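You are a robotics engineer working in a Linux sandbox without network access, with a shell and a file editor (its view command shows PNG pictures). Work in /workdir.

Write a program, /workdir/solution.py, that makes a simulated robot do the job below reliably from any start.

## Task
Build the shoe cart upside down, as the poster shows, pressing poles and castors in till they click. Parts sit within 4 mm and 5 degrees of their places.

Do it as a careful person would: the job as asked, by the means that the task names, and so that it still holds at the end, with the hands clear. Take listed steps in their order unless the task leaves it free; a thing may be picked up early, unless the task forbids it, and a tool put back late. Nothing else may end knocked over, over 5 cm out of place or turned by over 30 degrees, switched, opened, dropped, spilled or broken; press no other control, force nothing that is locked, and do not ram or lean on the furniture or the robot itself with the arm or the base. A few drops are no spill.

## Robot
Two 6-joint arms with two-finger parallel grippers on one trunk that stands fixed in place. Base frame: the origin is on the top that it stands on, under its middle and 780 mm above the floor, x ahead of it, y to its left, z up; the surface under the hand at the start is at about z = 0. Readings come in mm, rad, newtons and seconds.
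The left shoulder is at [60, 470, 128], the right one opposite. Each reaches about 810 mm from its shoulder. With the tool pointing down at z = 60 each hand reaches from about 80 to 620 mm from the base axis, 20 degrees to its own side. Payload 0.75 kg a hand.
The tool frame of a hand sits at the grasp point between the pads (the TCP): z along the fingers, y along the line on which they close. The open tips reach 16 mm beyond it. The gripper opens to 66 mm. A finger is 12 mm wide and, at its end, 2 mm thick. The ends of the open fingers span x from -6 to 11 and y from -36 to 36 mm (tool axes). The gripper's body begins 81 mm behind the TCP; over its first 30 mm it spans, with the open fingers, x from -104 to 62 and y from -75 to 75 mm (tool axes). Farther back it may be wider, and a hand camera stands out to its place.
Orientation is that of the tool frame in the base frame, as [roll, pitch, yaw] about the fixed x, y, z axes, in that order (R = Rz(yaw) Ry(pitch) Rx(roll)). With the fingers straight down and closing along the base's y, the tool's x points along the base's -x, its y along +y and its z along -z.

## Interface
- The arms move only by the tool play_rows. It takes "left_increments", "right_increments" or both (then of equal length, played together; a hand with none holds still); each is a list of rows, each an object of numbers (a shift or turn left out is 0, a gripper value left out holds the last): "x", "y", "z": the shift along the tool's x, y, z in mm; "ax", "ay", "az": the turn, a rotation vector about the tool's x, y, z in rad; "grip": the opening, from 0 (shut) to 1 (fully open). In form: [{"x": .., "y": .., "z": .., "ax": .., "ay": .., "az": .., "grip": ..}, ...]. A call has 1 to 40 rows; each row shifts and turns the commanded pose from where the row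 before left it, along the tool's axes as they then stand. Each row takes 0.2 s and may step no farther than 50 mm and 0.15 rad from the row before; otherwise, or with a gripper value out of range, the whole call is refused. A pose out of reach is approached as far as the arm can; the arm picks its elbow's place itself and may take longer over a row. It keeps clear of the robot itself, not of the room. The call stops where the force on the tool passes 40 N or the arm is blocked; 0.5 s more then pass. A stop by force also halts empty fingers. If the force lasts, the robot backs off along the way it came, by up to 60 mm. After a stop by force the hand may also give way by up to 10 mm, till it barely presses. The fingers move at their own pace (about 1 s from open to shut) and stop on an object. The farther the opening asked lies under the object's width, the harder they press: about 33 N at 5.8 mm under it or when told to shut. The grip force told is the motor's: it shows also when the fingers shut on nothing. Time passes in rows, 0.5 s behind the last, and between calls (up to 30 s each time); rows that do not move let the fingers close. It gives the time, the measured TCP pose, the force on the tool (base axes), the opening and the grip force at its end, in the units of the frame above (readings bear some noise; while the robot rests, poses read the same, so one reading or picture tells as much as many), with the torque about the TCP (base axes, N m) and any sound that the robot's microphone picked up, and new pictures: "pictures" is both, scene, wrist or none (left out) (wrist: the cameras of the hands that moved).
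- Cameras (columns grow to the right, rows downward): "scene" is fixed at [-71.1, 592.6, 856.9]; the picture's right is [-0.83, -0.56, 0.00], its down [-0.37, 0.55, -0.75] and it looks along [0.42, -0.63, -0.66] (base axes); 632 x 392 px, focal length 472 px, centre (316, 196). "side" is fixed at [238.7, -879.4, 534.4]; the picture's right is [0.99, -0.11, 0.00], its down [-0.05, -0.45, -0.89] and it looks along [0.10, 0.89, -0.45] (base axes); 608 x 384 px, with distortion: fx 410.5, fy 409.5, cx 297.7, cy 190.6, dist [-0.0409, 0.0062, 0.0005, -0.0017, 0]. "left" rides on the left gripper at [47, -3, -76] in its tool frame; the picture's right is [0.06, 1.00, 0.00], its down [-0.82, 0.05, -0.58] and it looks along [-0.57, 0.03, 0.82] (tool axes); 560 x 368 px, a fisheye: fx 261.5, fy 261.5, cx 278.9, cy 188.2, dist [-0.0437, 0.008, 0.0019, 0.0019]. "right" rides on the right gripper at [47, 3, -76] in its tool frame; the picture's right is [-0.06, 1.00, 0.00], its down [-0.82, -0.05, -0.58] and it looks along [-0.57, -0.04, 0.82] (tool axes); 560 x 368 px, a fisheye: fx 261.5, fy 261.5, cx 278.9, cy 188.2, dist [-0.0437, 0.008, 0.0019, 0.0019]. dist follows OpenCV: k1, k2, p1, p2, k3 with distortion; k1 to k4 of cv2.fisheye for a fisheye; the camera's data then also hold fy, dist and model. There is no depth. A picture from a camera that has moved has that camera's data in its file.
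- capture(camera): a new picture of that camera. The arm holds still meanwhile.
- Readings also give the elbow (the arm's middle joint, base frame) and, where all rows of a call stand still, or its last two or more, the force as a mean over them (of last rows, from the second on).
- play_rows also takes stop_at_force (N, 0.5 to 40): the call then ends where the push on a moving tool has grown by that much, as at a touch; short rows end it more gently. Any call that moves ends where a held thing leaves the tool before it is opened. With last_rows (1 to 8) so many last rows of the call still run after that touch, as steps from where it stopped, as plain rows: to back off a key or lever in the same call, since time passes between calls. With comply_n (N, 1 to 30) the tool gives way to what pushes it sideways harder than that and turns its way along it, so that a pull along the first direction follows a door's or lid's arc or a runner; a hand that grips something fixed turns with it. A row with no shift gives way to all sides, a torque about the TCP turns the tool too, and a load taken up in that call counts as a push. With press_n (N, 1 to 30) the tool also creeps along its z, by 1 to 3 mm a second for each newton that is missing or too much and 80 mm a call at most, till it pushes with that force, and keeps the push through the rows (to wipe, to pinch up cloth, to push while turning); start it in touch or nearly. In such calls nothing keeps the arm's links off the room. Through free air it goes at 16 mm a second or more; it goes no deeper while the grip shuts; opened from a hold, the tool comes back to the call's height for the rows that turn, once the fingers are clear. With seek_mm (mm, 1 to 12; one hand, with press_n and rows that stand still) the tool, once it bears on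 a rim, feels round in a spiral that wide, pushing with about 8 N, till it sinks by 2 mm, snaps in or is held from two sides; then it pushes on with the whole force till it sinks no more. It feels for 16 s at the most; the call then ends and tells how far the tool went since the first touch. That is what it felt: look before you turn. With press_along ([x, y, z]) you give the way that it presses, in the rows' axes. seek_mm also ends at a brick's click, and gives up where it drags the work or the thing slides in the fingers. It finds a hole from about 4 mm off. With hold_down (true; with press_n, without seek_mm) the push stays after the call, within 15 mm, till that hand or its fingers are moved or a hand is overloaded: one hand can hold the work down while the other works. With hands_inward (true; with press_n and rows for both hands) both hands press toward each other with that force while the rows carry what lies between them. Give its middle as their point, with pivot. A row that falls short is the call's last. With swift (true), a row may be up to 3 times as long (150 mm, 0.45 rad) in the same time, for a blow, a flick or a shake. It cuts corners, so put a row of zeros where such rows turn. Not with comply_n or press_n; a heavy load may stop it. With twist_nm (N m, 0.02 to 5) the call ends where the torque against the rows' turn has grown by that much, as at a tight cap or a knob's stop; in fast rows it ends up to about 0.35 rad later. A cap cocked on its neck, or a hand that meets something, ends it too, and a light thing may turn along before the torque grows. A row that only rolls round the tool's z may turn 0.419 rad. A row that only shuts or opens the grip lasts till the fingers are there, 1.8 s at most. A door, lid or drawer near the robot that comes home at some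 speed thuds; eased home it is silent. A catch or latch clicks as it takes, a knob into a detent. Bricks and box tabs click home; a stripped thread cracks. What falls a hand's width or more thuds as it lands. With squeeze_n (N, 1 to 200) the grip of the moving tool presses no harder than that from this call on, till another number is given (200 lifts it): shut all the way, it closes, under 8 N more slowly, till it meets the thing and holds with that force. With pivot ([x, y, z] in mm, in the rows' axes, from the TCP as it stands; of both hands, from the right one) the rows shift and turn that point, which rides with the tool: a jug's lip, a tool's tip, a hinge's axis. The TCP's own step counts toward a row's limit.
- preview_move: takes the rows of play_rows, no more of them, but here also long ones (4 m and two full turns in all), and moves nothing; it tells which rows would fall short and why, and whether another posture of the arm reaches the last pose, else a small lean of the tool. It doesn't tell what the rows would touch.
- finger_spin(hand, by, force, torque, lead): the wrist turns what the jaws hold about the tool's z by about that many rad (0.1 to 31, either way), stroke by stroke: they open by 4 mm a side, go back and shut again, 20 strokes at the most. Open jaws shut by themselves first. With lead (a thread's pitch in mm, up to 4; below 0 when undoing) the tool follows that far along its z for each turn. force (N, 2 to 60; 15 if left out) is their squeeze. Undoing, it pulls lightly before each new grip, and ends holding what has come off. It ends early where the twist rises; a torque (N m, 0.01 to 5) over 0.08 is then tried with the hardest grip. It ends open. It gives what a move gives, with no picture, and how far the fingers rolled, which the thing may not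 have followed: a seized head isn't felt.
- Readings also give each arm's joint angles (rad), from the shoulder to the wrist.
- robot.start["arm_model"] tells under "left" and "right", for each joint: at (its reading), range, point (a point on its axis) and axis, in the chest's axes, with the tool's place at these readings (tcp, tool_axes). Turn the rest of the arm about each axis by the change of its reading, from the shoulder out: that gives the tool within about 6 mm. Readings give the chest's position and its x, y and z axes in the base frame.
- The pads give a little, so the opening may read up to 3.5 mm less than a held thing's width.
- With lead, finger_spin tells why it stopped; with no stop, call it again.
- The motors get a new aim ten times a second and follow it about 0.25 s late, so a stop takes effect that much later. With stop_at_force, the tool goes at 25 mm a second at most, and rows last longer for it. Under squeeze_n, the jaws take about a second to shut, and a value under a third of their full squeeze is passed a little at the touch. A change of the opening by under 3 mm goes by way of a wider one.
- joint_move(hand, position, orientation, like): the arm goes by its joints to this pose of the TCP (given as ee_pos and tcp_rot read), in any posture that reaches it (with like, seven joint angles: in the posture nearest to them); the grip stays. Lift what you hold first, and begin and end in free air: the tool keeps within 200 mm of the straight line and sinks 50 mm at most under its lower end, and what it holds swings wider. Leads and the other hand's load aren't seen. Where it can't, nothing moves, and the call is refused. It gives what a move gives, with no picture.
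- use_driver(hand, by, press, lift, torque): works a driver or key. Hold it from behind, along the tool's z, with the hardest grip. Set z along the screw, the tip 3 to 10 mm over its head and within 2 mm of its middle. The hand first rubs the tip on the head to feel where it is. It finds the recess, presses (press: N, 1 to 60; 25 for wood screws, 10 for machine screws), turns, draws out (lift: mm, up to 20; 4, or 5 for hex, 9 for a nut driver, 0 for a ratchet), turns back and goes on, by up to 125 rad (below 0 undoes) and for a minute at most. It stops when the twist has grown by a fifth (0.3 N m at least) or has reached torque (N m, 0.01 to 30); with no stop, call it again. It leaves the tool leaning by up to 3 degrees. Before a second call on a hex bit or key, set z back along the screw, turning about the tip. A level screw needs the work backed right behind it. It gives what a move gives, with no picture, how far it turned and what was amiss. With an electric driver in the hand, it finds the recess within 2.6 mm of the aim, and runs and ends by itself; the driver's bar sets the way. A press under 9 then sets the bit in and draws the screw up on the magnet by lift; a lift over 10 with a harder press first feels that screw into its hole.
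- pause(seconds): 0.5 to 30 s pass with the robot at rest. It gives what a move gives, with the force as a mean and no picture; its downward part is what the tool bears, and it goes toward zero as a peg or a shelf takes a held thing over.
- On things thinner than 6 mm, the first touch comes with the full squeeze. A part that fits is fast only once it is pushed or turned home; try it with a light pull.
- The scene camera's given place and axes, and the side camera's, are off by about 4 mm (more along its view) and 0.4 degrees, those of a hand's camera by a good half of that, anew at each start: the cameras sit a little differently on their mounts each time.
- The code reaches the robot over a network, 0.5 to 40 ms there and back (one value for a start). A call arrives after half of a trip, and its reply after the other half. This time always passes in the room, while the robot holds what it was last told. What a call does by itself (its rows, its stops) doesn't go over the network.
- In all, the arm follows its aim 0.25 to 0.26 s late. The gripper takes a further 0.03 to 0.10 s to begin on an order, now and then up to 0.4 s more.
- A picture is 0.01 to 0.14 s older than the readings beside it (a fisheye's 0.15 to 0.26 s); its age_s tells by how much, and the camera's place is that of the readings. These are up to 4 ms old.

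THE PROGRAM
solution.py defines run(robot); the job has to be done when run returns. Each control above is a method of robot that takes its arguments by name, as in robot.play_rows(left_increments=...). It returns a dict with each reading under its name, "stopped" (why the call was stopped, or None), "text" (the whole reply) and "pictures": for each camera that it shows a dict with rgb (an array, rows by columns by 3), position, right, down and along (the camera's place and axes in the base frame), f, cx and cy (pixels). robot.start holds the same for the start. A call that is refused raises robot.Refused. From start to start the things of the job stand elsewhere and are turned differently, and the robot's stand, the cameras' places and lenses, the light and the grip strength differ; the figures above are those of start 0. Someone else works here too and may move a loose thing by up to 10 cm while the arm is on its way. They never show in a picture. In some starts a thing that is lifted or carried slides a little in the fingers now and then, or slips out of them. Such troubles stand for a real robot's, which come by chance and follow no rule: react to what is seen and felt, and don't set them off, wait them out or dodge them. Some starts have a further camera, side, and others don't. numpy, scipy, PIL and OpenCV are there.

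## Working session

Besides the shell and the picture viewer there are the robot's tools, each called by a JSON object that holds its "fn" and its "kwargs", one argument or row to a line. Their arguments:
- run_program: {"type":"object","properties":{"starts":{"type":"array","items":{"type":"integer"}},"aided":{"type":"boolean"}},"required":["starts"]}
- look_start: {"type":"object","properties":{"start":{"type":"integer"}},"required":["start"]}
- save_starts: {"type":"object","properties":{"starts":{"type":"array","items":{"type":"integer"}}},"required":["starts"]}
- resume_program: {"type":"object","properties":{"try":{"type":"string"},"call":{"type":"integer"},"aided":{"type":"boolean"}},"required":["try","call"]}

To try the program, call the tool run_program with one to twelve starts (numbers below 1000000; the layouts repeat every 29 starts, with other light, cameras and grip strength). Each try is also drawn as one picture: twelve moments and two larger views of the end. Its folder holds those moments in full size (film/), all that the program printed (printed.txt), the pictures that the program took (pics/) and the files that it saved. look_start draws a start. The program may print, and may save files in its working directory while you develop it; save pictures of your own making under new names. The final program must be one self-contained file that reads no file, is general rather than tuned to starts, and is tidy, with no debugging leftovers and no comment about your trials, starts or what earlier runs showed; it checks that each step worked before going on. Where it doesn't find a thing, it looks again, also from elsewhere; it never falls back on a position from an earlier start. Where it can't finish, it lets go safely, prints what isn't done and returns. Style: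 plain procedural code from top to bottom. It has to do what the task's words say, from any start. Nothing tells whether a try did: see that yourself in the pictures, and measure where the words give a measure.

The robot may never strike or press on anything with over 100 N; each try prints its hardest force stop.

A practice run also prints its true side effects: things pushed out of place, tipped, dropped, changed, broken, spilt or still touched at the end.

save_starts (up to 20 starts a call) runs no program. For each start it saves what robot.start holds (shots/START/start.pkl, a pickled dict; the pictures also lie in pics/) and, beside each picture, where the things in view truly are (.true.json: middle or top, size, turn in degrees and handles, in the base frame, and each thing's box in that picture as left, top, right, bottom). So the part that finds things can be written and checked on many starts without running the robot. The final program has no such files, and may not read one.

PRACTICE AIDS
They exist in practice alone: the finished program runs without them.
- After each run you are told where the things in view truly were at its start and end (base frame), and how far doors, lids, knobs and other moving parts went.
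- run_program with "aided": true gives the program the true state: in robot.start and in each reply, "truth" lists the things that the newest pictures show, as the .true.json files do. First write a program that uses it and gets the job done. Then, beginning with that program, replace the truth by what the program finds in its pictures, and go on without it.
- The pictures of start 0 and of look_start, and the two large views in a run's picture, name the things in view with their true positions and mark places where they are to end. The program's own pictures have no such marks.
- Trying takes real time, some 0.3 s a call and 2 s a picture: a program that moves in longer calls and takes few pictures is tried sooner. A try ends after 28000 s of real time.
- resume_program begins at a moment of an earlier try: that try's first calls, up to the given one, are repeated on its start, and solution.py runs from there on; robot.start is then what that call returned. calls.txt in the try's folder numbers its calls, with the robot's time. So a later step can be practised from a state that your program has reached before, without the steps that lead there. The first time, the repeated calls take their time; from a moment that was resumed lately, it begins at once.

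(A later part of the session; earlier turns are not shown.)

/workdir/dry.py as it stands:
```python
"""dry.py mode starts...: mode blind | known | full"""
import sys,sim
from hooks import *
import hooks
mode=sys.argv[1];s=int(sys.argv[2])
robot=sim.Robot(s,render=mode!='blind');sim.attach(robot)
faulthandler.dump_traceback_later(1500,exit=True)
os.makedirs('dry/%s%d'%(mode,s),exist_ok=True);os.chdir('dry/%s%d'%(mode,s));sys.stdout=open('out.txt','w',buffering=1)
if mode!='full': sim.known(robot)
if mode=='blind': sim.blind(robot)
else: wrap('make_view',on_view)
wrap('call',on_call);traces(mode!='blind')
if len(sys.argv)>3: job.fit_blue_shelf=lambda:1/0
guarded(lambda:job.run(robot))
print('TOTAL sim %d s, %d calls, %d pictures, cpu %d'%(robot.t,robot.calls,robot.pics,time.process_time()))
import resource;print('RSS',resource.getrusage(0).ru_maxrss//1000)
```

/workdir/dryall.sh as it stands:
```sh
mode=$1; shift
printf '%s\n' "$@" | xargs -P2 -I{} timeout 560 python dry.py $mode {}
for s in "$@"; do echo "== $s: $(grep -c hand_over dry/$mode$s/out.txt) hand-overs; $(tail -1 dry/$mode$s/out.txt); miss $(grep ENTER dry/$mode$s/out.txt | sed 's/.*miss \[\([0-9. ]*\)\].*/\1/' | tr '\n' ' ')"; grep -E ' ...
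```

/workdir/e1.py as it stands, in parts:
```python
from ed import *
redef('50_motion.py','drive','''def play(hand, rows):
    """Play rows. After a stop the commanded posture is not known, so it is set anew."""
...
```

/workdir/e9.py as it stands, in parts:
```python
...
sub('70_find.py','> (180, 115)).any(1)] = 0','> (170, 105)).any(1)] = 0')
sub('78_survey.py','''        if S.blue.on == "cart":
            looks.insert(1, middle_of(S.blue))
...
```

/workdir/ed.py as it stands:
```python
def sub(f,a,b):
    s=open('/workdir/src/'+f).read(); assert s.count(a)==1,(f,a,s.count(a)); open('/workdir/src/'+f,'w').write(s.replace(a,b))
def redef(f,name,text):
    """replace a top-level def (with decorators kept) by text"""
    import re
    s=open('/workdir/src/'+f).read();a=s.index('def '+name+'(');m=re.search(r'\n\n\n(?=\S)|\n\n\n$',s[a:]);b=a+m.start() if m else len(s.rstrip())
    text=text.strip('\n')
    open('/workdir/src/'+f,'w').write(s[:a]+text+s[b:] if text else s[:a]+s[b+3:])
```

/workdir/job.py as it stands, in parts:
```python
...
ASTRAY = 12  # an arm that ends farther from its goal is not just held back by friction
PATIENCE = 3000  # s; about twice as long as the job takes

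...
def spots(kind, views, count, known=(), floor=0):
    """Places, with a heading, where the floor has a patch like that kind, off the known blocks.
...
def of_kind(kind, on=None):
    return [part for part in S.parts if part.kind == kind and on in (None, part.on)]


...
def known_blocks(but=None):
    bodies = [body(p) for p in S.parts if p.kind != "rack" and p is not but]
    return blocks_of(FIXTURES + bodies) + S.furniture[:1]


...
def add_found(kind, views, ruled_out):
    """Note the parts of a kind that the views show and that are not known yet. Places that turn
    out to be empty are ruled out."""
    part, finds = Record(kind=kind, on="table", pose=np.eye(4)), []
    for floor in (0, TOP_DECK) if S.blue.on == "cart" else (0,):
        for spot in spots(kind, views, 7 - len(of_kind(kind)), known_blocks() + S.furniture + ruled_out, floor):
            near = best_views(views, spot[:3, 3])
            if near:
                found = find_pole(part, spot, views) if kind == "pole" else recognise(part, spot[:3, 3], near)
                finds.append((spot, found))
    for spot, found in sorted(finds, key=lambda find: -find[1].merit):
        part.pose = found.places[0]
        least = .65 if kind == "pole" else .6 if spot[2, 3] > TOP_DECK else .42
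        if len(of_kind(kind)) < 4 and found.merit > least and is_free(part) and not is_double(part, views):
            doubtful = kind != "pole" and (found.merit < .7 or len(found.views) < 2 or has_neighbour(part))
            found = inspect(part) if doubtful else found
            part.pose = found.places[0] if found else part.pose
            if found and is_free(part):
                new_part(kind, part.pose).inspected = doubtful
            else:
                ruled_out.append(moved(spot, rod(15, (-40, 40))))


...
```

```bash
cd /workdir && cat src/84_fit.py
```

```text
# ---------------------------------------------------------------- fitting a part to the cart

CLICKING = ("pole", "castor")
PUSH = {"pole": 14, "blue shelf": 8, "sleeve": 6, "castor": 14}  # N, the most that is used
LOWEST = {"pole": -16, "blue shelf": 1, "sleeve": 1, "castor": -7}  # how far it is led, over its seat
HOVER = 8  # how far over the rim a part is lined up


def cart_about(pivot, slack, turn):
    return thing([S.white] + [p for p in S.parts if p.on == "cart"], pivot, np.repeat([slack, turn], 3))


def narrowed(view, point, radius):
    """The view with no more than what lies round the point."""
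    local = apply(inv(view.pose), [point])[0]
    rows, columns = np.indices(view.usable.shape)
    x, y = project(view.lens, local)
    near = np.hypot(columns - x, rows - y) < radius * view.lens["f"] / norm(local)
    return Record(**{**vars(view), "usable": view.usable * near, "spread": view.spread / 4})


def places_in(view, item, point, radius):
    """The likeliest shifts of a thing across a view, judged round its point, each with its merit."""
    axes = np.linalg.svd([point - view.pose[:3, 3]])[2][1:]
    shifts, result = grid(*[steps(-24, 24, 1.2)] * 2) @ axes, []
    doubts = (norm(shifts, axis=1) / 70) ** 2
    merits = agreement([narrowed(view, point, radius)], item, at(shifts), 1.2) - doubts
    for _ in range(4):
        k = merits.argmax()
        merits[norm(shifts - shifts[k], axis=1) < 4] = -np.inf
        found = judged([narrowed(view, point + shifts[k], radius)],
                       with_pose(item, at(shifts[k]) @ item.pose), (3, 2, 2))
        result.append((found.poses[0, :3, 3] - point, found.merit - doubts[k]))
    return result


def offset_between(views, ends, rims):
    """Where an end lies from a rim, given where each view shows them; and how far the views disagree."""
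    rays = unit(ends - column(views, "pose")[:, :3, 3])
    across = np.eye(3) - rays[:, None] * rays[..., None]
    seen = np.einsum("nij,nj->ni", across, ends - rims)
    offset = np.linalg.solve(across.sum(0) + 1e-6 * np.eye(3), seen.sum(0))
    return offset, norm(across @ offset - seen)


def sight(part, corner, own, side):
    """Measure a held part, and give its seat in the same arm's frame.

    Its own hand's view and one from the side each tell how the part's end and the seat's rim
    lie to each other across that view, which no error of the camera's place spoils.
    """
    hand, views = part.on, [held_still(own), held_still(side)]
    check_hold(hand)
    known = part.pose
    if find_in_fingers(part, views[:1]) < .5:  # its own hand does not see it well enough
        part.pose = known
        find_in_fingers(part, [views[0], registered(side, loose(part, place_of(part), 7, .005))[0]])
    seat = seat_of(part.kind, corner)
    end, rim = place_of(part)[:3, 3], (seat @ shift(z=ENTRY[part.kind]))[:3, 3]
    held, cart = thing([part], place_of(part), np.repeat([2, .01], 3)), cart_about(at(rim), 2, .005)
    choices = []
    for picks in product(places_in(views[1], held, end, 60), *[places_in(v, cart, rim, 32) for v in views]):
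        shifts = np.array([np.zeros(3)] + [move for move, _ in picks]).reshape(2, 2, 3)
        offset, doubt = offset_between(views, end + shifts[0], rim + shifts[1])
        unlikely = (doubt / 8) ** 2 + max(5 - offset[2], 0) / 50  # the end is held over the rim
        choices.append((sum(merit for _, merit in picks) - unlikely, shifts[0, 1], offset))
    _, side_error, offset = max(choices, key=lambda choice: choice[0])
    side, cart = with_pose(side, at(-side_error) @ side.pose), with_pose(cart, at(end - offset))
    views[1] = held_still(side)
    fits = [fit([narrowed(view, end - offset / 2, 22 + norm(offset) / 2)], [held, cart], (3, 2, 2))
            for view in views]
    offset, doubt = offset_between(views, *column(fits, "poses")[..., :3, 3].transpose(1, 0, 2))
    if column(fits, "scores").mean(0).min() < .25 or doubt > 4:
        S.last_seen["white shelf"] = middle_of(S.white)
        raise Trouble(f"the {part.kind} or its seat is not seen")
    part.pose = inv(tool(hand)) @ fit([views[0], side], [in_fingers(part, .7, OTHER[hand])], (4, 3, 2, 2)).places[0]
    return at(place_of(part)[:3, 3] - offset - rim) @ seat


def home_for(part, seat):
    """The tool pose at which the held part would sit on the seat, turned as little as may be."""
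    R = inv(seat) @ place_of(part)
    spin = np.arctan2(R[1, 0] - R[0, 1], R[0, 0] + R[1, 1])
    return seat @ rz(np.pi * round(spin / np.pi) if part is S.blue else spin) @ inv(part.pose)


def height_over(seat, part):
    return (inv(seat) @ place_of(part))[2, 3]


def off_middle(seat, part):
    return norm((inv(seat) @ place_of(part))[:2, 3])


def poise(part, seat):
    """Bring the part just over its seat's rim. Gives the ways in which the joints are to go on."""
    ends = np.c_[SOCKETS, np.zeros(4)] if part is S.blue else [(0, 0, 0)]
    hover = raised(home_for(part, seat), ENTRY[part.kind] + HOVER)
    return settle(part.on, hover, -seat[:3, 2], apply(part.pose, ends), *((1.5, 9) if part is S.blue else (.9,)))


def push_toward(hand, T, way, force):
    """Command the tool to T, and so far beyond that it pushes with the force if it is held there."""
    q = reach(hand, T)
    drive(hand, [q + lead(hand, q, way) + S.trim[hand] + bend_under(hand, q, force)] * 2, 4)


def press(part, seat, way):
    """Lead the part down onto its seat, pushing harder as it is held up, though only lightly
    while it is still on the rim. Gives how far it has stayed over the seat."""
    hand, entry, clicks, down = part.on, ENTRY[part.kind], S.clicks, -seat[:3, 2]
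    give = down @ jacobian(hand, S.q[hand]).T @ bend_under(hand, S.q[hand], down)  # mm / N
    home, push, height, aside = inv(seat) @ home_for(part, seat), 0, height_over(seat, part), np.zeros(2)
    for _ in range(30):
        inside = height < entry - 4
        step = np.clip(5 * give, 2.5, 9 if inside and height > 7 else 4)
        aim = seat @ shift(*aside, min(height, entry + 1) - step) @ home
        push_toward(hand, aim, way, push * down)
        last, height = height, height_over(seat, part)
        if S.clicks > clicks:
            break
        push += 4 * (last - height < 1 or push > 8)
        if push > (PUSH[part.kind] if inside else min(PUSH[part.kind], 8)) or height < LOWEST[part.kind]:
            break
        if part.kind == "castor":  # it only clicks when it is in the middle of the sleeve's bore
            aside = np.clip(aside - .5 * (inv(seat) @ place_of(part))[:2, 3], -3, 3)
    if S.clicks <= clicks:
        relax(hand)
    elif part.kind != "castor":
        push_toward(hand, raised(tool(hand), -.5), way, 0 * down)
    elif push * give > 22:  # a castor is easily prised loose, so it is pushed till it is let go
        push_toward(hand, aim, way, 22 / give * down)
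    return height


def ease_up(hand):
    """Lift the hand by some millimetres, however its joints stick."""
    start = tool(hand)
    for rise in (3.5, 6.5, 10):
        if tool(hand)[2, 3] < start[2, 3] + 2.5:
            glide(hand, raised(start, rise), 6)


def line_up(part, measure, aside):
    """Poise the part over its seat, or so far aside of it, by repeated measures. Gives the seat and
    the joints' ways. The first measure tells the height best, as part and rim still show apart."""
    heights = []
    for k in range(4):
        seat = measure()
        heights.append(seat[2, 3])
        seat[2, 3] = np.clip(seat[2, 3], heights[0] - 3, heights[0] + 3)
        off = off_middle(seat, part)
        way = poise(part, seat @ shift(*aside))
        if k and off < 4.5:
            break
    if off_middle(seat, part) > 8:
        take_up(part.on)
        raise Trouble(f"the {part.kind} cannot be lined up")
    return seat, way


def seat_part(part, seat, way, is_home):
    """Press the part home and open the fingers; gives whether it has stayed there.

    A castor that is in its sleeve but not fast is lifted off the catch and pressed once more.
    """
    hand = part.on
    for k in range(5):
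        try:
            height = press(part, seat, way)
        except Trouble as trouble:
            print(trouble)
            height = height_over(seat, part)
        if is_home(height):
            set_fingers(hand, part.grip.width + SPARE)
            if part.kind not in CLICKING or is_home(height):
                return True
            shut(hand)
            check_hold(hand)
        elif part.kind == "castor":
            ease_up(hand)  # it may click just now, and lift the sleeve
            if not (is_home(height) or (k % 2 == 0 and -3 < height < 5)):
                break
        else:
            break
    return False


def bring_home(part, measure, is_home):
    """Line the part up and press it home, as often as it takes. Gives the seat."""
    hand, entry = part.on, ENTRY[part.kind]
    for aside in ((0, 0), (0, 0), (1.2, 0), (-.8, 1), (-.8, -1), (0, 0)):
        seat, way = line_up(part, measure, aside)
        if seat_part(part, seat @ shift(*aside), way, is_home):
            return seat
        check_hold(hand)
        glide(hand, raised(tool(hand), entry + HOVER + 6 - height_over(seat, part)), 6)
    raise Trouble(f"the {part.kind} does not go home")


def leave(part, pose):
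    """Take the opened fingers off a part that now has that pose in the cart."""
    hand = part.on
    part.on, part.pose, S.held[hand] = "cart", pose, None
    withdraw(hand)


def swept(part, home):
    """The bodies that an arm and its part will pass through on the way home and back."""
    postures = reach(part.on, np.array([home, backed(home, 45), raised(home, ENTRY[part.kind])]))
    return [b for q in postures for b in arm_bodies(part.on, q)] + [(SHAPES[part.kind], home @ part.pose)]


def follow_cart(corner, seat):
    """Move the cart's model part of the way to where that corner has been found."""
    arm, error = np.r_[SOCKETS[corner], 0], (inv(S.white.pose) @ seat)[:2, 3] - SOCKETS[corner]
    turned = np.cross(arm, np.r_[error, 0])[2] / (arm @ arm)
    S.white.pose = S.white.pose @ shift(*.3 * error) @ rz(.25 * turned)


def is_seen(part, view):
    """Whether the view shows the part where it is taken to be."""
    view = registered(view, cart_about(at(middle_of(part)), 7, .01))[0]
    return judged([held_still(view)], loose(part, place_of(part), 1.5, .02), (3, 2, 2)).merit > .4


def insert(part, corner):
    """Fit the held part at its corner while the other hand watches, and let go of it."""
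    hand, kind, watcher, clicks = part.on, part.kind, OTHER[part.on], S.clicks
    turned = FITTING[kind][fitting_costs(hand, kind, [present_grip(part)], corner).argmin()]
    home = seat_of(kind, corner) @ turned @ inv(part.pose)
    if turned[2, 2] < 0:
        part.pose = part.pose @ END_OVER_END
    rest(watcher)
    travel(hand, reach(hand, raised(home, ENTRY[kind] + 28)))
    point, eye = (seat_of(kind, corner) @ shift(z=ENTRY[kind] + 8))[:3, 3], (tool(hand) @ S.mount[hand])[:3, 3]
    views = (look_at(watcher, point, distance, (8, 55), [eye], avoid=swept(part, home)) for distance in (130, 200, 300))
    fresh = [next((view for view in views if view), None)]
    if not fresh[0]:
        raise Trouble(f"the {kind}'s seat cannot be watched")

    def measure():
        return sight(part, corner, *(take(hand) + [fresh.pop()] if fresh else take(hand, watcher)))

    def is_home(height):
        return S.clicks > clicks if kind in CLICKING else height < 7

    try:
        seat = bring_home(part, measure, is_home)
    except Trouble:
        for sleeve in of_kind("sleeve", "cart"):
            if sleeve.corner == corner and not is_seen(sleeve, take(watcher)[0]):
                lose(sleeve)
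        raise
    part.corner = corner
    leave(part, shift(*SOCKETS[corner], SEAT[kind]) @ inv(seat) @ home_for(part, seat) @ part.pose)
    follow_cart(corner, seat)
    if kind not in CLICKING and not is_seen(part, take(watcher)[0]):
        lose(part)
        raise Trouble(f"the {kind} has not stayed on its pole")


def deliver(part, corner, onward, new_grip):
    """Hand the part over, once at least for a new grip, till a hand can fit it; then fit it."""
    for k in range(5):
        held = present_grip(part)
        passing = taking_costs(part.kind, held) + onward[OTHER[part.on]][:, None]
        fitting = fitting_costs(part.on, part.kind, [held], corner).min()
        if fitting + HOPELESS * (new_grip and k == 0) < passing.min():
            return insert(part, corner)
        hand_over(part, passing + (part.misses - 1) * S.random.random(passing.shape))
    raise Trouble(f"found no grip to fit the {part.kind} with")
```

```bash
cd /workdir && cp -r src src_bak8 && python - <<'E'
from ed import *
sub('78_survey.py','''    part, finds = Record(kind=kind, on="table", pose=np.eye(4)), []
''','''    part, finds, count = Record(kind=kind, on="table", pose=np.eye(4)), [], 7 - len(of_kind(kind, "cart"))
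''')
sub('78_survey.py','spots(kind, views, 7 - len(of_kind(kind)), known_blocks()','spots(kind, views, count, known_blocks()')
sub('50_motion.py','PATIENCE = 3000','PATIENCE = 2700')
E
python -c "import build" && sed -n 1,45p job.py && echo ... && grep -n -i -E "start [0-9]|trial|debug|earlier|pickle|open\(|truth|TODO" job.py; awk 'length>120' job.py | wc -l; python -m pyflakes job.py 2>&1 | head; grep -n "print(" job.py; timeout 200 bash dryall.sh blind 13 2>&1 | tail -5
```

```text
"""Builds the shoe cart upside down: four poles into the white shelf, the blue shelf onto the
poles, then a sleeve and a castor at each corner.

Everything is located by fitting shape models to the edges in the pictures. The same fits
calibrate the arms, and guide each part onto its seat while the free hand's camera watches.
Lengths are in mm, angles in rad, and poses are 4x4 matrices (or stacks of them).
"""
from functools import lru_cache
from itertools import permutations, product
from types import SimpleNamespace as Record

import cv2
import numpy as np
from numpy.linalg import inv, norm
from scipy.optimize import least_squares
from scipy.spatial import ConvexHull
from scipy.spatial.transform import Rotation

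DEG = np.pi / 180
S = Record()  # all that is known of the robot and the parts; filled in by begin()


class Trouble(Exception):
    """A step did not work out."""


class Stuck(Exception):
    """There is no use in trying again."""


# ---------------------------------------------------------------- geometry

def unit(v):
    return v / np.maximum(norm(v, axis=-1, keepdims=True), 1e-12)


def grid(*axes):
    """All combinations of the given values, one to a row."""
    return np.stack(np.meshgrid(*axes, indexing="ij"), -1).reshape(-1, len(axes)).astype(float)


def steps(first, last, step):
    return np.arange(first, last + step / 2, step)


...
0
python3.13: No module named pyflakes
1008:            print("looking from elsewhere:", trouble)
2083:            print(trouble)
2366:        print("the blue shelf is not quite down")
2435:            print(trouble)
2444:            print("trying again:", trouble)
2549:        print("giving up:", reason)
2554:            print(reason)
2555:    print("not fitted yet: " + ", ".join(missing()) if missing() else "the cart is built")
== 13: 2 hand-overs; RSS 217; miss 0.9 0.7 0.7 0.7 1.6 1.4 0.9 0.5 4.8 0.6 1. 1. 1.2 1.8 5.2 1.1 5.8 0.9 0.7 
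      1    LET GO sleeve [ 548. -330.    2.]
      1    LET GO castor [ 549. -282.   21.]
```

```bash
cd /workdir && python - <<'E'
import ast,re
src=open('job.py').read(); t=ast.parse(src)
names=[]
for n in t.body:
    if isinstance(n,(ast.FunctionDef,ast.ClassDef)): names.append(n.name)
    elif isinstance(n,ast.Assign):
        for x in n.targets:
            names+= [y.id for y in ast.walk(x) if isinstance(y,ast.Name)]
    elif isinstance(n,(ast.Import,ast.ImportFrom)): names+=[(a.asname or a.name) for a in n.names]
print('unused',[n for n in names if len(re.findall(r'\b'+n+r'\b',src))<2])
E
ls runs | sed 's/.*start//' | sort -n -u | tr '\n' ' '; echo; ls shots | sort -n | tr '\n' ' '; df -h /workdir | tail -1; free -m | head -2
```

```text
unused []
0 3 4 5 6 7 9 10 12 17 18 21 24 25 26 29 30 31 32 33 34 35 36 37 38 39 40 41 42 43 44 45 46 47 48 49 50 51 52 53 54 55 56 57 60 62 63 66 67 69 70 71 75 79 80 83 91 
0 1 2 3 4 5 6 7 8 9 10 11 12 13 14 15 16 17 18 19 20 21 22 23 24 25 26 27 28 29 30 31 32 33 34 35 36 37 38 39 /dev/vda        252G   12G   71G  14% /
               total        used        free      shared  buff/cache   available
Mem:            3984         436        3403          13         407        3548
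```

```bash
cd /workdir && cat dryall.sh; ls -t | head -5; tail -n 3 $(ls -t /tmp/dry*13* dry*13* v/dry*13* 2>/dev/null | head -1) | cut -c1-200; cp job.py solution.py && cmp job.py solution.py && python -c "import solution; print(solution.run)"
```

```text
mode=$1; shift
printf '%s\n' "$@" | xargs -P2 -I{} timeout 560 python dry.py $mode {}
for s in "$@"; do echo "== $s: $(grep -c hand_over dry/$mode$s/out.txt) hand-overs; $(tail -1 dry/$mode$s/out.txt); miss $(grep ENTER dry/$mode$s/out.txt | sed 's/.*miss \[\([0-9. ]*\)\].*/\1/' | tr '\n' ' ')"; grep -E 'trying|giving|CLOSE|Error|elsewhere|LET GO' dry/$mode$s/out.txt | cut -c1-150| sed 's/CLOSE arm \([a-z]*\).*/CLOSE \1/' | uniq -c; done
job.py
src_bak8
t111.py
t110.py
runs
<function run at 0x7f5cc773ce00>
```

```bash
cd /workdir && tail -n 4 dry/blind13/out.txt | cut -c1-200
```

```text
the cart is built
[528 49s] end
TOTAL sim 810 s, 417 calls, 112 pictures, cpu 49
RSS 217
```

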